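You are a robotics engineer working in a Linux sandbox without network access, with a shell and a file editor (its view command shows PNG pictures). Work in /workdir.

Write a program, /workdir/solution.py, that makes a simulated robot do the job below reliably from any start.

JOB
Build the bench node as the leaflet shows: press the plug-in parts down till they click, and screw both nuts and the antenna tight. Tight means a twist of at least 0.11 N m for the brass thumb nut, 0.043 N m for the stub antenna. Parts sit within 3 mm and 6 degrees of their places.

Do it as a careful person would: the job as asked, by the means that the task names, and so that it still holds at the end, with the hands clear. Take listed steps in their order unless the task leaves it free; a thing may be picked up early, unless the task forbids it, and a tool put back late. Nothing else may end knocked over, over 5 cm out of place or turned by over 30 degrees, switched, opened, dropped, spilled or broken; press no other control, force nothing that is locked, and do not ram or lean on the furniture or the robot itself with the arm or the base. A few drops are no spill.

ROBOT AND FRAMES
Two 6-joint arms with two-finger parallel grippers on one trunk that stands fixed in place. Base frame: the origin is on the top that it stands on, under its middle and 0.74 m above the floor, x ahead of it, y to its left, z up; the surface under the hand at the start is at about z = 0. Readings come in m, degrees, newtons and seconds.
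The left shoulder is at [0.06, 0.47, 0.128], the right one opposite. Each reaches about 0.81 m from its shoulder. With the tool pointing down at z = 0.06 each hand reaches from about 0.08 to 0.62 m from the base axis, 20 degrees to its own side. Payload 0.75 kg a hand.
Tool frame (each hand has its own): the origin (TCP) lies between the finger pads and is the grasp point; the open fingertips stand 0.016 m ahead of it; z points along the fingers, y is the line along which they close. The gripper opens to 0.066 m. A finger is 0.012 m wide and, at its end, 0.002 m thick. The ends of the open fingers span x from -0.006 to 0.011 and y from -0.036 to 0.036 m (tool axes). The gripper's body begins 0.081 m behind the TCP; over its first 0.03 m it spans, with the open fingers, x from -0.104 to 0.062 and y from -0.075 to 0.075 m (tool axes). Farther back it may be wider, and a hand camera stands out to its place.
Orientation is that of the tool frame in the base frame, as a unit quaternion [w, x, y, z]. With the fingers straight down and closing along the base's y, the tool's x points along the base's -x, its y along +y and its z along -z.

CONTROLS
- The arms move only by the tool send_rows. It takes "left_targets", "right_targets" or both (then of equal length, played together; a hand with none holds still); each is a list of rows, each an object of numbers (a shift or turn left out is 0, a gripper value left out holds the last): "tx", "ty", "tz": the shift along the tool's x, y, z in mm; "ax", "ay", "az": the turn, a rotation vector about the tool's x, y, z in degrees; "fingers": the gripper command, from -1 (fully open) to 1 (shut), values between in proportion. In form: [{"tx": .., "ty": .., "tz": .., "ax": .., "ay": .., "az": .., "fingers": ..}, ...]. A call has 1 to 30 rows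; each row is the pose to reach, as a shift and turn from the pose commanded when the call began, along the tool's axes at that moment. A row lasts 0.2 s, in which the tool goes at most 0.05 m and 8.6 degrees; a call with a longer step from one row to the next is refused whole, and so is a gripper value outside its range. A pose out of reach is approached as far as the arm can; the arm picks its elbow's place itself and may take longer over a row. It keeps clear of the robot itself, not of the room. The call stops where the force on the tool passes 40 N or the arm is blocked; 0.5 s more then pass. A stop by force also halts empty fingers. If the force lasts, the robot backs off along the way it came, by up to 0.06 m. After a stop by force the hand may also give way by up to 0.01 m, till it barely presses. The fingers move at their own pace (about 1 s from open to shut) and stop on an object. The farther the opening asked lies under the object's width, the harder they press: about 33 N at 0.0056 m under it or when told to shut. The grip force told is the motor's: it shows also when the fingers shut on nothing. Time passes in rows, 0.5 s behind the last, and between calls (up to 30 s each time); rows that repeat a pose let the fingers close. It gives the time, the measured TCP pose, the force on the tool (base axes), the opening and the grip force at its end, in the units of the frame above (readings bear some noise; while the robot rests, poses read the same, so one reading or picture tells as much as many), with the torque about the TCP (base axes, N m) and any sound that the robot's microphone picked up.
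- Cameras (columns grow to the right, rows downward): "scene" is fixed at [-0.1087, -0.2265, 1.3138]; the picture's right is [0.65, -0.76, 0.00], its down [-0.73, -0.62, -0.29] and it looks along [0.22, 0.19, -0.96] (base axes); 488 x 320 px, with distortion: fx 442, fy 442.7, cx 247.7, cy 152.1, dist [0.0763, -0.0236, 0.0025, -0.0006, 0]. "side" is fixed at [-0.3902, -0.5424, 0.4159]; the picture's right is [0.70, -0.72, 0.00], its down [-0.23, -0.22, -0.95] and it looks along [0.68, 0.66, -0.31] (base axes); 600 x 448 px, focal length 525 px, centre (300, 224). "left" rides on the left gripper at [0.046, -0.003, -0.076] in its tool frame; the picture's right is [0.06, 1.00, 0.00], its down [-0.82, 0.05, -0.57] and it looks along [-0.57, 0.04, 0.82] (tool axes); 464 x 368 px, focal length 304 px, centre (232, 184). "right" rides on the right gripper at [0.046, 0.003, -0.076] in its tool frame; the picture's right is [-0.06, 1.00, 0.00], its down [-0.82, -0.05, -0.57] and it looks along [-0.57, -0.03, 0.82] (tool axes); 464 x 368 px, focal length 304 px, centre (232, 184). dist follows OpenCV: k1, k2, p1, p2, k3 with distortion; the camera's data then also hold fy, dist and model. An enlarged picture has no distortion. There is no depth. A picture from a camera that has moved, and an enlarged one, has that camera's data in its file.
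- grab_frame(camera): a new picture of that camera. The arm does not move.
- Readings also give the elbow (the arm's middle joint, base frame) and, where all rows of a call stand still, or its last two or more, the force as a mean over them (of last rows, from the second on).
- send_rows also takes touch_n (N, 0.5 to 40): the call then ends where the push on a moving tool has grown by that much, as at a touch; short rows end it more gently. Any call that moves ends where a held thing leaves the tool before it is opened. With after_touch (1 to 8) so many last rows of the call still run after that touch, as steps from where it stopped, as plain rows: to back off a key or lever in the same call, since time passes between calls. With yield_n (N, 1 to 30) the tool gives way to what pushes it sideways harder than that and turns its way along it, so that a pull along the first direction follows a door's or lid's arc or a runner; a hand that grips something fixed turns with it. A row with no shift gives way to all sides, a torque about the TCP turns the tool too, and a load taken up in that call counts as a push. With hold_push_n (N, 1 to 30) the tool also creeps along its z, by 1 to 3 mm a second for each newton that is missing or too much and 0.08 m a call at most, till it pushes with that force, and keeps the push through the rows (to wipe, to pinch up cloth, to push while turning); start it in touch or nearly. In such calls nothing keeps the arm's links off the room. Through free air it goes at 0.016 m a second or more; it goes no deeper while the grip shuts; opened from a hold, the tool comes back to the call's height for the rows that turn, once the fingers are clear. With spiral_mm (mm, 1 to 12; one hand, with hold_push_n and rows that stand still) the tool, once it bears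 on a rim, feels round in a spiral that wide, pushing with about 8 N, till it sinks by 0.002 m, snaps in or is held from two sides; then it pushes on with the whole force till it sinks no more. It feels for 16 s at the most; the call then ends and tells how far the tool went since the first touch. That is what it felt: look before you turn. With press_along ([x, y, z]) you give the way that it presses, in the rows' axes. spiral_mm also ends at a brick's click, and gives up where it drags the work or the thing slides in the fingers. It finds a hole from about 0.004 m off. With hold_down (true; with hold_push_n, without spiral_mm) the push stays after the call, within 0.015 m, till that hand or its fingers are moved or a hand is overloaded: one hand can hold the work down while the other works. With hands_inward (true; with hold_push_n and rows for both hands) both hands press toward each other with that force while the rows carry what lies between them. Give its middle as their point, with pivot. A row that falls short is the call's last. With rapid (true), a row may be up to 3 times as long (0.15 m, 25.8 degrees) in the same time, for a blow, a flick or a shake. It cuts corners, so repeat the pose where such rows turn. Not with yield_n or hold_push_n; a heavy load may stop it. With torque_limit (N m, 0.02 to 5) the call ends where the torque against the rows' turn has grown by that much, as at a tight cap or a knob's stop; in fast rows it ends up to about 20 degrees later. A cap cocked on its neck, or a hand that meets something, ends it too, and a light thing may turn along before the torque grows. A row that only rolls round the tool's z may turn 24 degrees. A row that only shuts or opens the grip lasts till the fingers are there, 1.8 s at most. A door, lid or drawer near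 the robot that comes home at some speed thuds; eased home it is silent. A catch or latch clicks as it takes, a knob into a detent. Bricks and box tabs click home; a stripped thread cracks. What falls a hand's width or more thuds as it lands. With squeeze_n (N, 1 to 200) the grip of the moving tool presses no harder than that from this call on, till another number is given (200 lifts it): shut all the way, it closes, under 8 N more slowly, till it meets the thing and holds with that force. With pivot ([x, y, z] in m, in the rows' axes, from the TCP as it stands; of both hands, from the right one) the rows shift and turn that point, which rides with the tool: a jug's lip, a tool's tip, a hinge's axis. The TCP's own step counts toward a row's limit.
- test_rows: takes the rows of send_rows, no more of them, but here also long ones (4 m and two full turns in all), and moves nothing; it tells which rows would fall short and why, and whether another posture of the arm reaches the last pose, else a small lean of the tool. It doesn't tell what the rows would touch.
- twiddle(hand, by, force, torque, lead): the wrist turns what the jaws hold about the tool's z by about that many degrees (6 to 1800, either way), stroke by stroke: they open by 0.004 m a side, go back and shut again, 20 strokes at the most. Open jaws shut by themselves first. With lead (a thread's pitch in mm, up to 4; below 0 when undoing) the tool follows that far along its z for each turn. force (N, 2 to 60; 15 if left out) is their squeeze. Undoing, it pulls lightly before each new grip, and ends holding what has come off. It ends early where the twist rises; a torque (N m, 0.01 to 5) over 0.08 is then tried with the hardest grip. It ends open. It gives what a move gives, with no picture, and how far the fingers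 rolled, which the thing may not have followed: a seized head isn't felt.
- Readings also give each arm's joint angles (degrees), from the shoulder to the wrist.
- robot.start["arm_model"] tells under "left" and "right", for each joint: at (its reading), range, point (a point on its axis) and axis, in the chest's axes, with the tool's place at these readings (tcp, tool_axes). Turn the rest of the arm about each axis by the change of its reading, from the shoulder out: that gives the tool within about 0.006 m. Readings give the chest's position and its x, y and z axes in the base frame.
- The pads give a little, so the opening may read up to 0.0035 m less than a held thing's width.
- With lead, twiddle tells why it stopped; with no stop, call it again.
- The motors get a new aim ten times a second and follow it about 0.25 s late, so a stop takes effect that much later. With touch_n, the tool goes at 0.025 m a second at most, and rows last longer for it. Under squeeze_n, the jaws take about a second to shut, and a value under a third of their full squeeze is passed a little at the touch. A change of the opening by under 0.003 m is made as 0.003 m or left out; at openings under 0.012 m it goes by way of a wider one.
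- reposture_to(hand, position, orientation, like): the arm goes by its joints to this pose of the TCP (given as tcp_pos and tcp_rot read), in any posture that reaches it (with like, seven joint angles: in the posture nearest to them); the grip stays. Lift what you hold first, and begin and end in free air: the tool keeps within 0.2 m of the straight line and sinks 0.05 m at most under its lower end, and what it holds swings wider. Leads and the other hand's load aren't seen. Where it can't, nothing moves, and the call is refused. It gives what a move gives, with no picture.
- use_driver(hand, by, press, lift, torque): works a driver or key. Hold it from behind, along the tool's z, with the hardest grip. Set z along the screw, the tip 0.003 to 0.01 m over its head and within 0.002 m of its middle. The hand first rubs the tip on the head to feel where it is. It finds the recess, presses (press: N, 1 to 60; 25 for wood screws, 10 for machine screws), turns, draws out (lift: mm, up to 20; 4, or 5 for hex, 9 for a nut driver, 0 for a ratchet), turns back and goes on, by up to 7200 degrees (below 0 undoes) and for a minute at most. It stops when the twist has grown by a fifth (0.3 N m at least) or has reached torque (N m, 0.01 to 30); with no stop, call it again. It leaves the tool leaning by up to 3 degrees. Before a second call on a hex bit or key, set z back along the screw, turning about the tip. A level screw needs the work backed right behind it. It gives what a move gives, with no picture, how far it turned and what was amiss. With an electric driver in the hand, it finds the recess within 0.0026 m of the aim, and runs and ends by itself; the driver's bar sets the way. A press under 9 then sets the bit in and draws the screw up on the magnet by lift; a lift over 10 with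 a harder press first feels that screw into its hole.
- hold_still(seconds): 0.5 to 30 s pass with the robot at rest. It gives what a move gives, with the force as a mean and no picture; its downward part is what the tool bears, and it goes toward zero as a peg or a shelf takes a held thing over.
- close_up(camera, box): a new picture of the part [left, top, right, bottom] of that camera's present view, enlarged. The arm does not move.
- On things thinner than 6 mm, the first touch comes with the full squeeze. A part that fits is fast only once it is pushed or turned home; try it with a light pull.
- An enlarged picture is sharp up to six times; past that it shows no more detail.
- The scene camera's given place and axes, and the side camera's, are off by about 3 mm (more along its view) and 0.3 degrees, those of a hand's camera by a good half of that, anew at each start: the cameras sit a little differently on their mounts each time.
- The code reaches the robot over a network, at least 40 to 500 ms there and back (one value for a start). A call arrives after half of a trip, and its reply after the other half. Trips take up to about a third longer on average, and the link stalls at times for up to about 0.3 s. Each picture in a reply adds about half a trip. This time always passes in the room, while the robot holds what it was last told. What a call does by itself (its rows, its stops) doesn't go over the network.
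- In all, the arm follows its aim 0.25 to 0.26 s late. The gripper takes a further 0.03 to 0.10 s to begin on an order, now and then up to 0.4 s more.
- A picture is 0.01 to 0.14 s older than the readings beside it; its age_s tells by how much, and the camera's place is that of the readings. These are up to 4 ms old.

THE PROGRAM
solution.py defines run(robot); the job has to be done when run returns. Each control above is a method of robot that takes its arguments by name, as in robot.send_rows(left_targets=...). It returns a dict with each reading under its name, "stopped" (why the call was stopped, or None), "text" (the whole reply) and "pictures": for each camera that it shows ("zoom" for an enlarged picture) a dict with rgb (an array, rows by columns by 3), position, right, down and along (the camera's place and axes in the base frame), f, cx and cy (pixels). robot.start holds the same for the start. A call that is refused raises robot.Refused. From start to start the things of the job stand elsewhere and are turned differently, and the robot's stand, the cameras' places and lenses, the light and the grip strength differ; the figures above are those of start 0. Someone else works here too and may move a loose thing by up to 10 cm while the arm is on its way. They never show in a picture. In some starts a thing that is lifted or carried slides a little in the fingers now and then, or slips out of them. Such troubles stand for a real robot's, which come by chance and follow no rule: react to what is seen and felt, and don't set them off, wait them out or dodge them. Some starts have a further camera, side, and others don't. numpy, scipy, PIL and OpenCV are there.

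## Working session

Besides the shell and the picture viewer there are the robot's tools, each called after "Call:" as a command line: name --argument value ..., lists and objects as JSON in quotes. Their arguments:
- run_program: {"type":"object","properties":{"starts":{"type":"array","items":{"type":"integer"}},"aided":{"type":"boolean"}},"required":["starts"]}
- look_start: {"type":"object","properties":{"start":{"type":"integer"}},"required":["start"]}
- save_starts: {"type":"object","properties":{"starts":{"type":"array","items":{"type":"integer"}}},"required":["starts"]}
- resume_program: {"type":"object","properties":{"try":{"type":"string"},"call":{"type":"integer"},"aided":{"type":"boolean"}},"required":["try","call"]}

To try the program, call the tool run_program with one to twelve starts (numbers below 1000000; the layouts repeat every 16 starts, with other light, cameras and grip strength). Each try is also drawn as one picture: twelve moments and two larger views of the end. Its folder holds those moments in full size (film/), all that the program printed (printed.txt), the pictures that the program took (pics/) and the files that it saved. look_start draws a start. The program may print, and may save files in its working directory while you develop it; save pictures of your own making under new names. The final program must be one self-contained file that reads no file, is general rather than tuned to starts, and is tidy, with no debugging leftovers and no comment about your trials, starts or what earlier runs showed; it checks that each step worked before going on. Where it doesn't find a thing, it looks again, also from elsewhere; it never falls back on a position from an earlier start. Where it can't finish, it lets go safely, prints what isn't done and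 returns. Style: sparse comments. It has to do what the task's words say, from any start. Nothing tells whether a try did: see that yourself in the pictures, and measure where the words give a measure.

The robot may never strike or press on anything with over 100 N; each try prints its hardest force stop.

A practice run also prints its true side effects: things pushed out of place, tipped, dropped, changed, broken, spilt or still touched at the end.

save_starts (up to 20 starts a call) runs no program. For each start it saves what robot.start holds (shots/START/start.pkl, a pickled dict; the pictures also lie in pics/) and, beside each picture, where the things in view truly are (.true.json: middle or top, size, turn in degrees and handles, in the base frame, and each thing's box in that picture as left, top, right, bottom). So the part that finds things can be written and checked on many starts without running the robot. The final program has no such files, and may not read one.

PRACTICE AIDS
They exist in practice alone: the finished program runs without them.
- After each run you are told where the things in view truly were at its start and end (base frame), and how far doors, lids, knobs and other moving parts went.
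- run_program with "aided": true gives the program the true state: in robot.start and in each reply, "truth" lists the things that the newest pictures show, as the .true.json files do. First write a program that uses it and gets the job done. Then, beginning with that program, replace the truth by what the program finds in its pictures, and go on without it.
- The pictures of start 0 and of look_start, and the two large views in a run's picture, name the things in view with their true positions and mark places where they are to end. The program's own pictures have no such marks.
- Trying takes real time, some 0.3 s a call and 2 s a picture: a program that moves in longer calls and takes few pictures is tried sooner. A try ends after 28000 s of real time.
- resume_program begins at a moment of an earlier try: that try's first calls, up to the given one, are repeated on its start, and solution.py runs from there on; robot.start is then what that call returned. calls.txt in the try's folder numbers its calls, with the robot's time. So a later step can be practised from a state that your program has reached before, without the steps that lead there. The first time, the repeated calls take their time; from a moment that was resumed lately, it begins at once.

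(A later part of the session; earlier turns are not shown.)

```bash
cd /workdir && cat src/d_parts.py src/e_vision.py
```

```text
# ---------------------------------------------------------------- the hand and the parts

PAD = np.array([3.0, 0.0, 11.0])
AXLE = np.array([0.7, 0.0, 11.0])
WIDEST = 66.0


def finger_section(z):
    """The span of a finger along the tool's x and, from the opening outward, along its y."""
    back = max(16 - z, 0)
    return (-1.4 - 0.36 * back, 8.5 + 0.218 * back), (0.099 * back, min(1.5 + 0.372 * back, 26))


def finger_solids(width):
    wedge = [(x, y, z) for z in (16, -42) for x, y in itertools.product(*finger_section(z))]
    root = [(x, y, z) for x, z in ((-22, -42), (23, -42), (29, -52), (29, -64), (-27, -64)) for y in (5.5, 27)]
    return [Solid((np.array(points) + Y * width / 2) * [1, side, 1], "finger", weight=weight)
            for points, weight in ((wedge, 1), (root, 0)) for side in (1, -1)]


def finger_points(width):
    points = []
    for z in (16, 13, 9, 5, 0, -6, -13, -21, -30, -41, -53):
        xs, ys = finger_section(z)
        points += [(x, side * (y + width / 2), z) for x in np.linspace(*xs, 3 if z > -9 else 5)
                   for y in ys for side in (1, -1)]
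    return np.array(points)


def block_points(x0, x1, y, z0, z1):
    spans = [np.linspace(a, b, int((b - a) / 26) + 2) for a, b in ((x0, x1), (-y, y), (z0, z1))]
    return np.array(list(itertools.product(*spans)))


BODY = np.r_[block_points(-24, 24, 75, -96, -71), block_points(-104, -60, 25, -117, -92),
             block_points(-122, -97, 25, -140, -115), block_points(35, 58, 10, -95, -74),
             block_points(-36, 36, 36, -150, -150), block_points(-45, 45, 45, -230, -190)]


def spins(n):
    return [turn(Z * 360.0 * k / n) for k in range(n)]


class Kind:
    """A kind of thing: its shape, the ways it can lie, and the ways the fingers can take it.

    lies: turns from upright, each with what it costs to put the thing down so (None: never).
    pinches: a point for the pads' middle, the line along which they close, the width there and a cost."""

    def __init__(self, name, paint, solids, symmetry=None, lies=(), pinches=(), pad=PAD):
        self.name, self.paint, self.solids, self.pad = name, PAINT[paint], solids, pad
        self.symmetry = np.array(symmetry or [np.eye(4)])
        self.round = len(self.symmetry) > 12
        points = corners(solids)
        self.hull = points[ConvexHull(points).vertices]
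        self.middle = (points.min(0) + points.max(0)) / 2
        self.radius = norm(self.hull - self.middle, axis=1).max()
        self.lies = [(rot(vector), cost) for vector, cost in lies or [(0 * Z, 0)]]
        self.grips = [grip for pinch in pinches for grip in self.grips_at(*pinch)]

    def touches(self, points):
        return any(((points @ s.planes[:, :3].T + s.planes[:, 3]).max(1) < 0.4).any() for s in self.solids)

    def grips_at(self, point, axis, width, cost):
        fingers = [finger_points(min(width + play, WIDEST)) for play in (1.5, 7, 11, 15, 19, 23)]
        for side, lean, back in itertools.product((1, -1), range(-180, 180, 15), (0, 2.5)):
            along = rot(axis * lean) @ -Z
            R = np.c_[np.cross(axis * side, along), axis * side, along]
            G = pose(R, point - R @ self.pad - back * along)
            free = next((n for n, points in enumerate(fingers) if self.touches(apply(G, points))), len(fingers))
            if free > 1:
                yield Grip(G, np.array(point, float), width, width + max(4 * free - 4, 7), cost + 0.15 * back)

    def resting(self, R, x, y, level=0.0):
        """The pose turned by R whose middle is over x, y and that stands on the given level."""
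        p = np.array([x, y, 0.0]) - R @ self.middle
        return pose(R, (p[0], p[1], level - (self.hull @ R[2]).min()))


class Grip:
    """The tool's pose in the thing's frame, and how far the fingers may open there."""

    def __init__(self, G, point, width, widest, cost):
        self.G, self.point, self.width, self.widest, self.cost = G, point, width, min(widest, WIDEST), cost


THICK, BOSS, STUD = 1.6, 13.0, 43.4
CLICK = (8, 14, 20, 26, 32)
STUDS = ((-45, -22), (13, -22))
SIDES = [(Y * 90, 0.3), (Y * -90, 0.3), (X * 90, 0.4), (X * -90, 0.4), (X * 180, 0.3)]


def make_chassis():
    solids = [box(0, 0, 134.6, 78.8, 0, 2.1, "black", weight=0.3), box(0, 0, 135, 79.1, 2.1, 5.2, "metal", fillet=0.7),
              box(0, 0, 117.7, 65.7, 5.2, 8.2, "metal", fillet=0.7, weight=0.5),
              box(-57.5, 0, 3, 65.9, 8.2, 30.1, "metal", fillet=0.7, weight=0.5),
              box(57.4, 0, 3, 65.9, 8.2, 14.1, "metal", fillet=0.7, weight=0.4), box(44.5, 0, 4.8, 51.7, 8.2, 13.1, "metal")]
    for x, y in STUDS:
        solids += [rod(x, v, 5, 8, BOSS, "metal") for v in (y, -y)]
        solids += [rod(x, y, 2.3, BOSS, 31.5, "metal"), lathe(x, y, [(2.5, 31.5), (2.5, STUD - 1.8), (1.5, STUD)], "metal"),
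                   lathe(x, -y, [(2.2, BOSS), (2.2, 15.3), (0.9, 17.5)], "metal", weight=0.5)]
    return Kind("chassis", "metal", solids, pinches=[((-57.5, 0, 20), X, 3, 0), ((13, -22, 24), X, 4.6, 1.0)])


def make_computer():
    solids = [box(0, 0, 104, 58, -THICK, 0, "pcb"), box(-16, -2, 14, 14, 0, 1.6, "metal"),
              box(42.8, -18, 19.7, 15.6, 0, 13.3, "metal"), box(43.5, 1, 18.3, 13.7, 0, 15.4, "metal"),
              box(43.5, 19, 18.3, 13.7, 0, 15.4, "metal"), box(13.8, -0.4, 9.4, 9.4, 0, 1.3, "slate", weight=0.5),
              decal(rect(-16, 21, 37, 7), 0, "black", weight=0)]
    solids += [decal(circle(x, v, 3), 0, "hole") for x, y in STUDS for v in (y, -y)]
    solids += socket(-16, -2, 28.7, 20.6, 1.9, 0.8, 0, 4.6, "black") + socket(-16, 21, 37, 7, 1.9, 0.9, 0, 9, "black")
    return Kind("computer board", "pcb", solids, lies=[(0 * Z, 1.0)],
                pinches=[((3, 0, 1), Y, 58, 0), ((-16, -2, 5.7), X, 32.5, 0.6), ((-16, 21, 7), X, 40.8, 0.6)])


def make_controller():
    solids = [box(0, 0, 104, 58, -THICK, 0, "navy"), box(-16, 21, 36.1, 6, -18.8, -THICK, "black"),
              box(-45, 20, 7.8, 7.8, 0, 4.6, "brass"), rod(-45, 20, 2.1, 4.6, 12, "brass")]
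    solids += [decal(circle(x, y, 3), 0, "hole") for x, y in STUDS]
    solids += socket(-15, 5, 26.5, 20.5, 2.25, 1, 0, 5, "grey") + socket(19, 13, 12.4, 20.4, 1.9, 1, 0, 5.1, "red")
    solids += socket(44, 13, 9.4, 20.5, 1.85, 1, 0, 7, "green") + socket(44, -15, 9.4, 15.4, 1.85, 1, 0, 7, "orange")
    return Kind("controller board", "navy", solids, lies=[(X * 21, 0), (0 * Z, None)],
                pinches=[((-15, 5, 5.7), Y, 25, 0), ((-15, 5, 5.7), X, 31, 0.3)])


def make_plug(name, paint, poles):
    length = 1.6 + 5 * poles

    def tongue(less):
        a, b = 4.45 - less, length / 2 - 0.9 - less
        return [(-a, -b), (a, -b), (a, b - 3), (a - 3, b), (-a, b)]

    solids = [box(0, 0, 12, length, 7.4, 22, paint, fillet=0.5),
              Solid(layer(tongue(0.85), 0) + layer(tongue(0), 1.2) + layer(tongue(0), 7.4), paint)]
    for y in (np.arange(poles) - (poles - 1) / 2) * 4.95:
        solids += [box(6.01, y, 0.02, 3.35, 9.4, 15.3, "black"), decal(circle(0, y, 1.7, 8), 22, "grey", weight=0.4)]
    return Kind(name, paint, solids, lies=[(0 * Z, 0)] + SIDES,
                pinches=[((0, 0, 15), Y, length, 0), ((0, 0, 15), X, 12, 0)])


def make_fan():
    solids = [box(0, 0, 36, 36, 5.5, 19, "black", fillet=0.3), box(0, 0, 26, 20, 0, 5.5, "black"),
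              decal(circle(0, 0, 6.2), 19.02, "white", weight=0.5),
              decal([(17.4, 17.4), (9.9, 17.4), (17.4, 9.9)], 19, "white"),
              decal(circle(0, 0, 14.65, 16), 18.99, "finger", weight=0.5)]
    return Kind("fan", "black", solids, lies=[(0 * Z, 0)] + SIDES,
                pinches=[((0, 0, 13), Y, 36, 0), ((0, 0, 13), X, 36, 0)])


def make_radio():
    solids = [box(0, 0, 16, 24, 5.2, 17.3, "red", fillet=0.6), box(0, -3.3, 13, 14.5, 17.3, 19, "metal"),
              box(0, 0, 11.8, 19.8, 0, 5.2, "black")]
    return Kind("radio", "red", solids, lies=[(0 * Z, 0)] + SIDES,
                pinches=[((0, 0, 12.5), Y, 24, 0), ((0, 0, 12.5), X, 16, 0)])


def make_cooler():
    solids = [box(0, 0, 28, 20, 0, 4, "metal")] + [box((i - 3.5) * 3.8, 0, 1.4, 20, 4, 16, "metal") for i in range(8)]
    return Kind("cooler", "metal", solids, spins(2), [(0 * Z, 0), (Y * 90, 0.4), (X * 90, 0.3), (X * 180, 0.3)],
                [((0, 0, 10), Y, 20, 0), ((0, 0, 10), X, 28, 0)])


def make_spacer():
    solids = [rod(0, 0, 6, 0, 20, "white")] + [decal(circle(0, 0, 2.65), z, "hole") for z in (-0.02, 20)]
    return Kind("spacer", "white", solids, spins(18) + [shift(z=20) @ turn(X * 180) @ S for S in spins(18)],
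                [(0 * Z, 0), (Y * 90, None)], [((0, 0, 10), Y, 12, 0)])


def make_nut():
    solids = [rod(0, 0, 10, 7.3, 15, "brass"), rod(0, 0, 5.3, 0, 7.3, "brass")]
    solids += [decal(circle(0, 0, 2.65), z, "black") for z in (-0.02, 15)]
    return Kind("nut", "brass", solids, spins(18), [(0 * Z, 0), (Y * 90, 1.5), (X * 180, 0.3), (Y * 57, None)],
                [((0, 0, 10), Y, 20, 0)], AXLE)


def make_antenna():
    solids = [rod(0, 0, 6, 0, 7.9, "brass"), lathe(0, 0, [(6, 7.9), (4.75, 46.1), (3.2, 49)], "black")]
    return Kind("antenna", "black", solids, spins(18), [(0 * Z, 0.5), (Y * 91.5, 1.0)],
                [((0, 0, 27), Y, 10.8, 0)], AXLE)


CHASSIS, COMPUTER, CONTROLLER, COOLER = make_chassis(), make_computer(), make_controller(), make_cooler()
ORANGE, GREEN = make_plug("three-pole plug", "orange", 3), make_plug("four-pole plug", "green", 4)
FAN, RADIO, SPACER, NUT, ANTENNA = make_fan(), make_radio(), make_spacer(), make_nut(), make_antenna()
REST = Kind("board rest", "slate", [box(0, 0, 102, 48, 0, 4, "slate")]
            + [box(x, 0, 8, 48, 4, 22, "slate") for x in (-44, 44)], spins(2))
PEGS = Kind("peg block", "slate", [box(0, 0, 192, 40, 0, 8, "slate")]
            + [rod(x, 0, 2, 8, 16, "metal", weight=0.3) for x in (-78, -39, 0, 39, 78)], spins(2))


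class Step:
    """A part's seat on a base and the pushes or the twist that make it fast.

    depth: from the rim to the seat. give: how far it sinks in without force, as far as that is tried.
    foot: where it first meets the rim. drop: how far over the seat it may be let go."""

    def __init__(self, kind, base, place, depth, give, forces=CLICK, twist=0.0, foot=(0, 0, 0), drop=0.0):
        self.kind, self.base, self.seat, self.depth, self.give = kind, base, shift(*place), depth, give
        self.forces, self.twist, self.foot, self.drop = forces, twist, np.array(foot, float), drop


LOWER, UPPER = BOSS + THICK, BOSS + 2 * THICK + 20
LEVELS = {CONTROLLER: UPPER, COMPUTER: LOWER, CHASSIS: 0.0}
STEPS = [Step(COMPUTER, CHASSIS, (0, 0, LOWER), STUD - BOSS, 4, (7,), foot=(-16, -22, 0)),
         Step(COOLER, COMPUTER, (-16, -2, 1.6), 3, 1.6),
         *[Step(SPACER, CHASSIS, (x, y, LOWER), STUD - LOWER, 4, (), drop=7) for x, y in STUDS],
         Step(CONTROLLER, CHASSIS, (0, 0, UPPER), STUD - UPPER + THICK, 4, (10, 20, 28), foot=(-16, -22, 0)),
         *[Step(NUT, CHASSIS, (x, y, UPPER), STUD - UPPER, 1.9, twist=0.11) for x, y in STUDS],
         Step(ORANGE, CONTROLLER, (44, -15, 0), 7, 3.6),
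         Step(GREEN, CONTROLLER, (44, 13, 0), 7, 3.6),
         Step(RADIO, CONTROLLER, (19, 13, 0), 5, 3),
         Step(FAN, CONTROLLER, (-15, 5, 0), 5, 3),
         Step(ANTENNA, CONTROLLER, (-45, 20, 4.6), 7.4, 1.9, twist=0.043)]


# ---------------------------------------------------------------- pictures

def tone(rgb):
    return np.log(rgb + np.float32(30))


def hue(toned):
    """Two colour differences and the brightness."""
    return np.stack([toned[..., 0] - toned[..., 1], toned[..., 2] - toned[..., 1], toned.mean(-1)], -1)


class View:
    """A picture without distortion, balanced so that the bench has its own colour."""

    def __init__(self, picture, T, bench, blockers=()):
        self.T, self.blockers = T, list(blockers)
        self.f, self.centre = picture["f"], np.array([picture["cx"], picture["cy"]]) - 0.5
        self.rgb = np.asarray(picture["rgb"], np.float32)
        self.size = np.array(self.rgb.shape[1::-1])
        self.balance(bench)

    def balance(self, bench):
        few = self.rgb[::4, ::4].reshape(-1, 3)
        for width in (0.12, 0.07):
            off = hue(tone(few)) - hue(tone(np.asarray(bench, np.float32)))
            near = (norm(off[:, :2], axis=1) < width) & (np.abs(off[:, 2]) < 0.35)
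            if near.mean() > 0.12:
                bench = np.median(few[near], axis=0)
        self.bench = bench
        self.image = tone(self.rgb * (COLOUR[0] / bench).astype(np.float32))
        self.blurred = {}

    def blur(self, sigma):
        if sigma not in self.blurred:
            self.blurred[sigma] = cv2.GaussianBlur(self.image, (0, 0), sigma)
        return self.blurred[sigma]

    def project(self, points):
        q = apply(inv(self.T), points)
        return q[..., :2] / np.maximum(q[..., 2:], 1) * self.f + self.centre

    def rays(self, pixels):
        u = (np.asarray(pixels, float) - self.centre) / self.f
        return np.concatenate([u, np.ones_like(u[..., :1])], -1) @ self.T[:3, :3].T

    def onto(self, pixels, z):
        rays = self.rays(pixels)
        return self.T[:3, 3] + rays * ((z - self.T[2, 3]) / rays[..., 2:])

    def inside(self, pixels, margin=0):
        return ((pixels >= margin) & (pixels <= self.size - 1 - margin)).all(-1)

    def pixel(self, point):
        return max(apply(inv(self.T), point)[2], 10) / self.f

    def free(self, scale=1.0):
        """1 where the fingers don't hide the scene."""
        mask = np.ones(np.round(self.size[::-1] * scale).astype(int), np.float32)
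        for solid in self.blockers:
            polygon = cv2.convexHull(np.round(self.project(solid.corners) * scale).astype(np.int32))
            cv2.fillConvexPoly(mask, polygon, 0.0)
        return cv2.erode(mask, np.ones((5, 5)))

    def edges(self, solids, T, others=(), spacing=5.0, blocked=True):
        """The outline of solids at T that lies in the picture; others may hide it."""
        pixel = self.pixel(apply(T, corners(solids).mean(0)))
        others = moved(self.blockers * blocked + list(others), inv(T))
        points, across, *rest = outline(solids, apply(inv(T), self.T[:3, 3]), pixel, others, spacing)
        at = self.project(apply(T, points))
        normal = unit(self.project(apply(T, points + 0.1 * across)) - at)
        keep = self.inside(at, 3)
        return [a[keep] for a in (points, at, normal, *rest)]

    def steps(self, at, normal, near, far, reach, count=3):
        """The clearest colour steps within reach across each point: where they lie and how clear they are."""
        stride = max(1.0, round(reach / (2.7 * count)))
        s = np.arange(-np.ceil(reach / stride) - 2, np.ceil(reach / stride) + 3) * stride
        image, along = self.blur(0.7 * stride), normal[:, ::-1] * [-1, 1]
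        profile = 0
        for k in (-1.5, 0, 1.5):
            u = ((at + k * along)[:, None] + s[:, None] * normal[:, None]).astype(np.float32)
            profile = profile + cv2.remap(image, u[..., 0], u[..., 1], cv2.INTER_LINEAR, None, cv2.BORDER_REPLICATE)
        slope = (profile[:, 2:] - profile[:, :-2]) / 3
        size = norm(slope, axis=2)
        expected = tone(COLOUR[far]) - tone(COLOUR[near])
        trust = (np.minimum(TRUST[near], TRUST[far]) * np.minimum(norm(expected, axis=1) / 0.7, 1))[:, None]
        size *= 1 - trust * np.clip(0.55 - (unit(slope) * unit(expected)[:, None]).sum(2), 0, 0.85)
        a, b, c = size[:, :-2], size[:, 1:-1], size[:, 2:]
        peaks = np.where((b > a) & (b >= c), b, 0)
        best = np.argsort(-peaks, axis=1)[:, :count]
        fine = s[2:-2] + stride * np.clip(0.5 * (a - c) / np.minimum(a - 2 * b + c, -1e-6), -0.5, 0.5)
        height = np.take_along_axis(peaks, best, 1)
        clear = height ** 2 / (height ** 2 + 0.11 ** 2) * np.sqrt(height / (height[:, :1] + 1e-6))
        return np.take_along_axis(fine, best, 1), clear


class Fit:
    """A pose, the share of its outline that the pictures bear out, that outline's length and the pose's spread."""

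    def __init__(self, T, support=0.0, length=0.0, spread=None):
        self.T, self.support, self.length, self.score = T, support, length, 0.0
        self.spread = np.eye(6) * 1e4 if spread is None else spread


def fit(views, solids, T, reaches=(10, 5, 3), others=(), loose=(30, 30, 30, 20, 20, 20), axes=None, prior=None):
    """Pull the outline onto the pictures' edges. loose is the doubt about the prior: shifts and turns along axes."""
    prior = T if prior is None else prior
    axes = np.kron(np.eye(2), np.eye(3) if axes is None else axes[:3, :3])
    stiff = axes @ np.diag(1.0 / np.square(np.array(loose, float))) @ axes.T
    result = Fit(T)
    for reach in reaches:
        found = []
        for view in views:
            points, at, normal, weight, near, far = view.edges(solids, T, others, max(4.0, reach * 0.7))
            if len(points):
                found.append((view, points, at, normal, weight, *view.steps(at, normal, near, far, reach)))
        if sum(len(f[1]) for f in found) < 8:
            return Fit(T)
        for width in np.maximum(reach * np.array([0.7, 0.5, 0.35, 0.25]), 0.9):
            H = stiff.copy()
            g = -stiff @ np.r_[T[:3, 3] - prior[:3, 3], rotvec(T[:3, :3] @ prior[:3, :3].T)]
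            held = total = length = 0.0
            for view, points, at, normal, weight, offsets, clear in found:
                P = apply(T, points)
                now = view.project(P)
                miss = offsets - ((now - at) * normal).sum(1)[:, None]
                merit = clear / (1 + (miss / width) ** 2) ** 2
                pick = merit.argmax(1)[:, None]
                miss, merit = np.take_along_axis(miss, pick, 1)[:, 0], np.take_along_axis(merit, pick, 1)[:, 0]
                depth = apply(inv(view.T), P)[:, 2:]
                pull = np.c_[normal * view.f, -(normal * (now - view.centre)).sum(1)] / depth @ view.T[:3, :3].T
                J = np.c_[pull, np.radians(np.cross(P - T[:3, 3], pull))]
                w = weight * merit / (1.5 + (0.15 * view.f / depth[:, 0]) ** 2)
                H += (J.T * w) @ J
                g += (J.T * w) @ miss
                slack = 1.3 + 0.12 * view.f / depth[:, 0]
                held += (weight * np.take_along_axis(clear, pick, 1)[:, 0] * (np.abs(miss) < slack)).sum()
                total += weight.sum()
                length += (weight * depth[:, 0]).sum() / view.f * max(4.0, reach * 0.7)
            step = np.linalg.solve(H, g)
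            T = pose(rot(step[3:]) @ T[:3, :3], T[:3, 3] + step[:3])
            result = Fit(T, held / total, length, np.linalg.inv(H))
    return result


def likeness(toned):
    """For each paint, how well each pixel matches it, from 0 to 1."""
    h = hue(toned)
    maps = []
    for name, colour in zip(PAINTS, COLOUR):
        best = 0
        shades = {"bench": (0.6, 0.8, 1.0, 1.2), "black": (0.4, 1, 1.7), "finger": (0.4, 1.0),
                  "metal": (0.45, 0.65, 0.9, 1.25), "white": (0.6, 0.85, 1.1)}.get(name, (0.45, 0.7, 1.0, 1.3))
        for shade in shades:
            for glare in (0,) if name in ("bench", "finger") else (0, 25):
                off = h - hue(tone(colour * np.float32(shade) + np.float32(glare)))
                width = 0.075 if name == "bench" else 0.09 + 0.13 * norm(hue(tone(colour))[:2])
                best = np.maximum(best, np.exp(-0.5 * ((off[..., 0] ** 2 + off[..., 1] ** 2) / np.float32(width ** 2)
                                                       + (off[..., 2] / 0.2) ** 2)))
        maps.append(best)
    return np.array(maps, np.float32)


class Finder:
    """Slides rendered guesses over a reduced cut of a picture and scores their edges and colours."""

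    def __init__(self, view, point, radius, reach, pixel):
        self.view, self.scale = view, min(1.0, view.pixel(point) / pixel)
        self.reach = int(np.ceil(reach / view.pixel(point) * self.scale))
        half = int(1.5 * radius / view.pixel(point) * self.scale) + self.reach + 4
        self.corner = np.round((view.project(point) + 0.5) * self.scale).astype(int) - half
        small = cv2.resize(view.image, None, fx=self.scale, fy=self.scale, interpolation=cv2.INTER_AREA)
        cut = np.c_[np.eye(2), -self.corner]
        smooth = cv2.GaussianBlur(cv2.warpAffine(small, cut, (2 * half, 2 * half), borderMode=cv2.BORDER_REPLICATE), (0, 0), 0.7)
        gx, gy = (cv2.Sobel(smooth, cv2.CV_32F, *d, scale=0.25) for d in ((1, 0), (0, 1)))
        maps = []
        for a in np.arange(8) * np.pi / 8:
            c, s = np.float32(np.cos(a)), np.float32(np.sin(a))
            edge = np.maximum(norm(c * gx + s * gy, axis=2) - norm(c * gy - s * gx, axis=2), 0)
            edge = edge ** 2 / (edge ** 2 + 0.12 ** 2)
            maps.append(0.5 * (edge + cv2.dilate(edge, np.ones((3, 3)))) - 0.3)
        like = likeness(smooth)
        floor = np.array([0.15 if t > 0.5 else 0.45 for t in TRUST], np.float32)[:, None, None]
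        colour = like * (1 - 0.6 * like[0]) - floor * like[0] - 0.35 * (1 - like) * (TRUST > 0.5)[:, None, None]
        colour[PAINT["hole"]] = 0
        self.maps = (np.concatenate([np.array(maps), colour]) * cv2.warpAffine(view.free(self.scale), cut, (2 * half, 2 * half)))
        self.maps = self.maps.astype(np.float32)

    def template(self, solids, T):
        view, spacing = self.view, 2.5 / self.scale
        eye, pixel = apply(inv(T), view.T[:3, 3]), view.pixel(T[:3, 3])
        points, across, weight, _, _ = outline(solids, eye, pixel, (), spacing)
        at = view.project(apply(T, points))
        normal = view.project(apply(T, points + 0.1 * across)) - at
        bins = np.round(np.arctan2(normal[:, 1], normal[:, 0]) * 8 / np.pi).astype(int) % 8
        low, high = at.min(0), at.max(0)
        step = max(spacing * 0.7, np.sqrt(np.prod(high - low) / 200))
        grid = np.stack(np.meshgrid(*(np.arange(a + step / 2, b + 1, step) for a, b in zip(low, high))), -1).reshape(-1, 2)
        _, paint, _, which = cast(solids, eye, view.rays(grid) @ T[:3, :3])
        hit = which >= 0
        at = np.round((np.r_[at, grid[hit]] + 0.5) * self.scale - 0.5).astype(int) - self.corner - self.reach
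        weight = np.r_[weight, np.full(hit.sum(), 0.8 * weight.sum() / max(hit.sum(), 1))]
        return np.r_[bins, 8 + paint[hit]], np.clip(at, 0, self.maps.shape[1] - 2 * self.reach - 1), weight / weight.sum()

    def slide(self, solids, T, count):
        """The best places for the guess T within reach and at the same height, with their scores."""
        layers, at, weight = self.template(solids, T)
        windows = np.lib.stride_tricks.sliding_window_view(self.maps, (2 * self.reach + 1,) * 2, (1, 2))
        score = np.tensordot(weight.astype(np.float32), windows[layers, at[:, 1], at[:, 0]], 1)
        peaks = np.argwhere(score >= cv2.dilate(score, np.ones((5, 5))))
        peaks = peaks[np.argsort(-score[tuple(peaks.T)])[:count]]
        middle = apply(T, corners(solids).mean(0))
        places = self.view.onto(self.view.project(middle) + (peaks[:, ::-1] - self.reach) / self.scale, middle[2])
        return [(score[y, x], shift(*(place - middle)) @ T) for (y, x), place in zip(peaks, places)]


def refine(views, kind, T, doubt, loose, others=(), axes=None, prior=None):
    """Fit a pose that may be off by about doubt (mm). Turns are about the thing's middle."""
    first = np.clip(doubt / min(view.pixel(T[:3, 3]) for view in views), 3.5, 30)
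    reaches = np.r_[np.geomspace(first, 3, 2 + int(first > 7) + int(first > 15)), 3]
    centre = shift(*kind.middle)
    result = fit(views, moved(kind.solids, inv(centre)), T @ centre, reaches, others, loose, axes,
                 None if prior is None else prior @ centre)
    result.T = result.T @ inv(centre)
    return result


def search(view, kind, guesses, reach, loose, others=(), tries=3, pixel=None):
    """The best fit among the guesses, each slid within reach; its merit joins colours and edges."""
    pixel = pixel or np.clip(kind.radius / 28, 0.5, 1.8)
    finder = Finder(view, apply(guesses[0], kind.middle), kind.radius, reach, pixel)
    scored = sorted((place for T in guesses for place in finder.slide(kind.solids, T, tries)), key=lambda place: -place[0])
    fits = []
    for score, T in scored[:tries]:
        if not fits or score > scored[0][0] - 0.1:
            fits.append(refine([view], kind, T, 2.5 * pixel, loose, others))
            fits[-1].score = score
    return max(fits, key=lambda f: f.score + f.support)


def hops(view, kind, T, others):
    """Small level shifts and turns of a pose, the best first, that would put more of its outline on edges."""
    points, at, normal, weight, near, far = view.edges(kind.solids, T, others)
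    if len(points) < 8:
        return []
    P, pixel = apply(T, points), view.pixel(apply(T, kind.middle))
    offsets, clear = view.steps(at, normal, near, far, 4.5 / pixel, 8)
    middle = P.mean(0)
    spin = np.cross(Z, P - middle)
    arm = np.sqrt(np.square(spin).sum(1).mean())
    J = np.array([((view.project(P + 0.1 * way) - at) * normal).sum(1) * 10 for way in (X, Y, spin / arm)])
    grid = np.stack(np.meshgrid(*(np.arange(-n, n + 1) * 0.3 for n in (14, 14, 5)), indexing="ij"), -1)
    ticks = np.arange(-6, 6, 0.05)
    profile = (clear[:, None] / (1 + ((ticks[:, None] - offsets[:, None] * pixel) / (0.25 + pixel)) ** 4)).max(2)
    score = profile[np.arange(len(P)), np.clip((grid @ J * pixel + 6) / 0.05, 0, len(ticks) - 1).astype(int)] @ weight
    peaks = (score >= maximum_filter(score, 3)) & (score > 0.85 * score.max())
    return [shift(*middle + (x, y, 0)) @ turn(Z * np.degrees(a / arm)) @ shift(*-middle) @ T
            for x, y, a in grid[peaks][np.argsort(-score[peaks])[:3]] if norm((x, y, a)) > 0.5]


def locate(view, kind, T, doubt, loose, others, prior):
    """Fit a thing whose place is known within doubt. Close edges mislead, so several starts are tried."""
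    def best(starts, reach):
        return max((refine([view], kind, start, reach, loose, others, prior=prior) for start in starts),
                   key=lambda f: f.support, default=Fit(T))

    found = best([T], min(doubt, 3))
    if doubt > 3 or found.support < 0.7:
        finder = Finder(view, apply(T, kind.middle), kind.radius, max(doubt, 7), max(0.6, doubt / 15))
        slid = sorted(finder.slide(kind.solids, T, 3), key=lambda place: -place[0])
        found = max(found, best([start for score, start in slid if score > slid[0][0] - 0.06], 1.5), key=lambda f: f.support)
    for _ in range(3):
        other = best(hops(view, kind, found.T, others), 0.7)
        if other.support < found.support + 0.005:
            break
        found = other
    show(view, kind, found, "check", others, T)  #D
    return found
```

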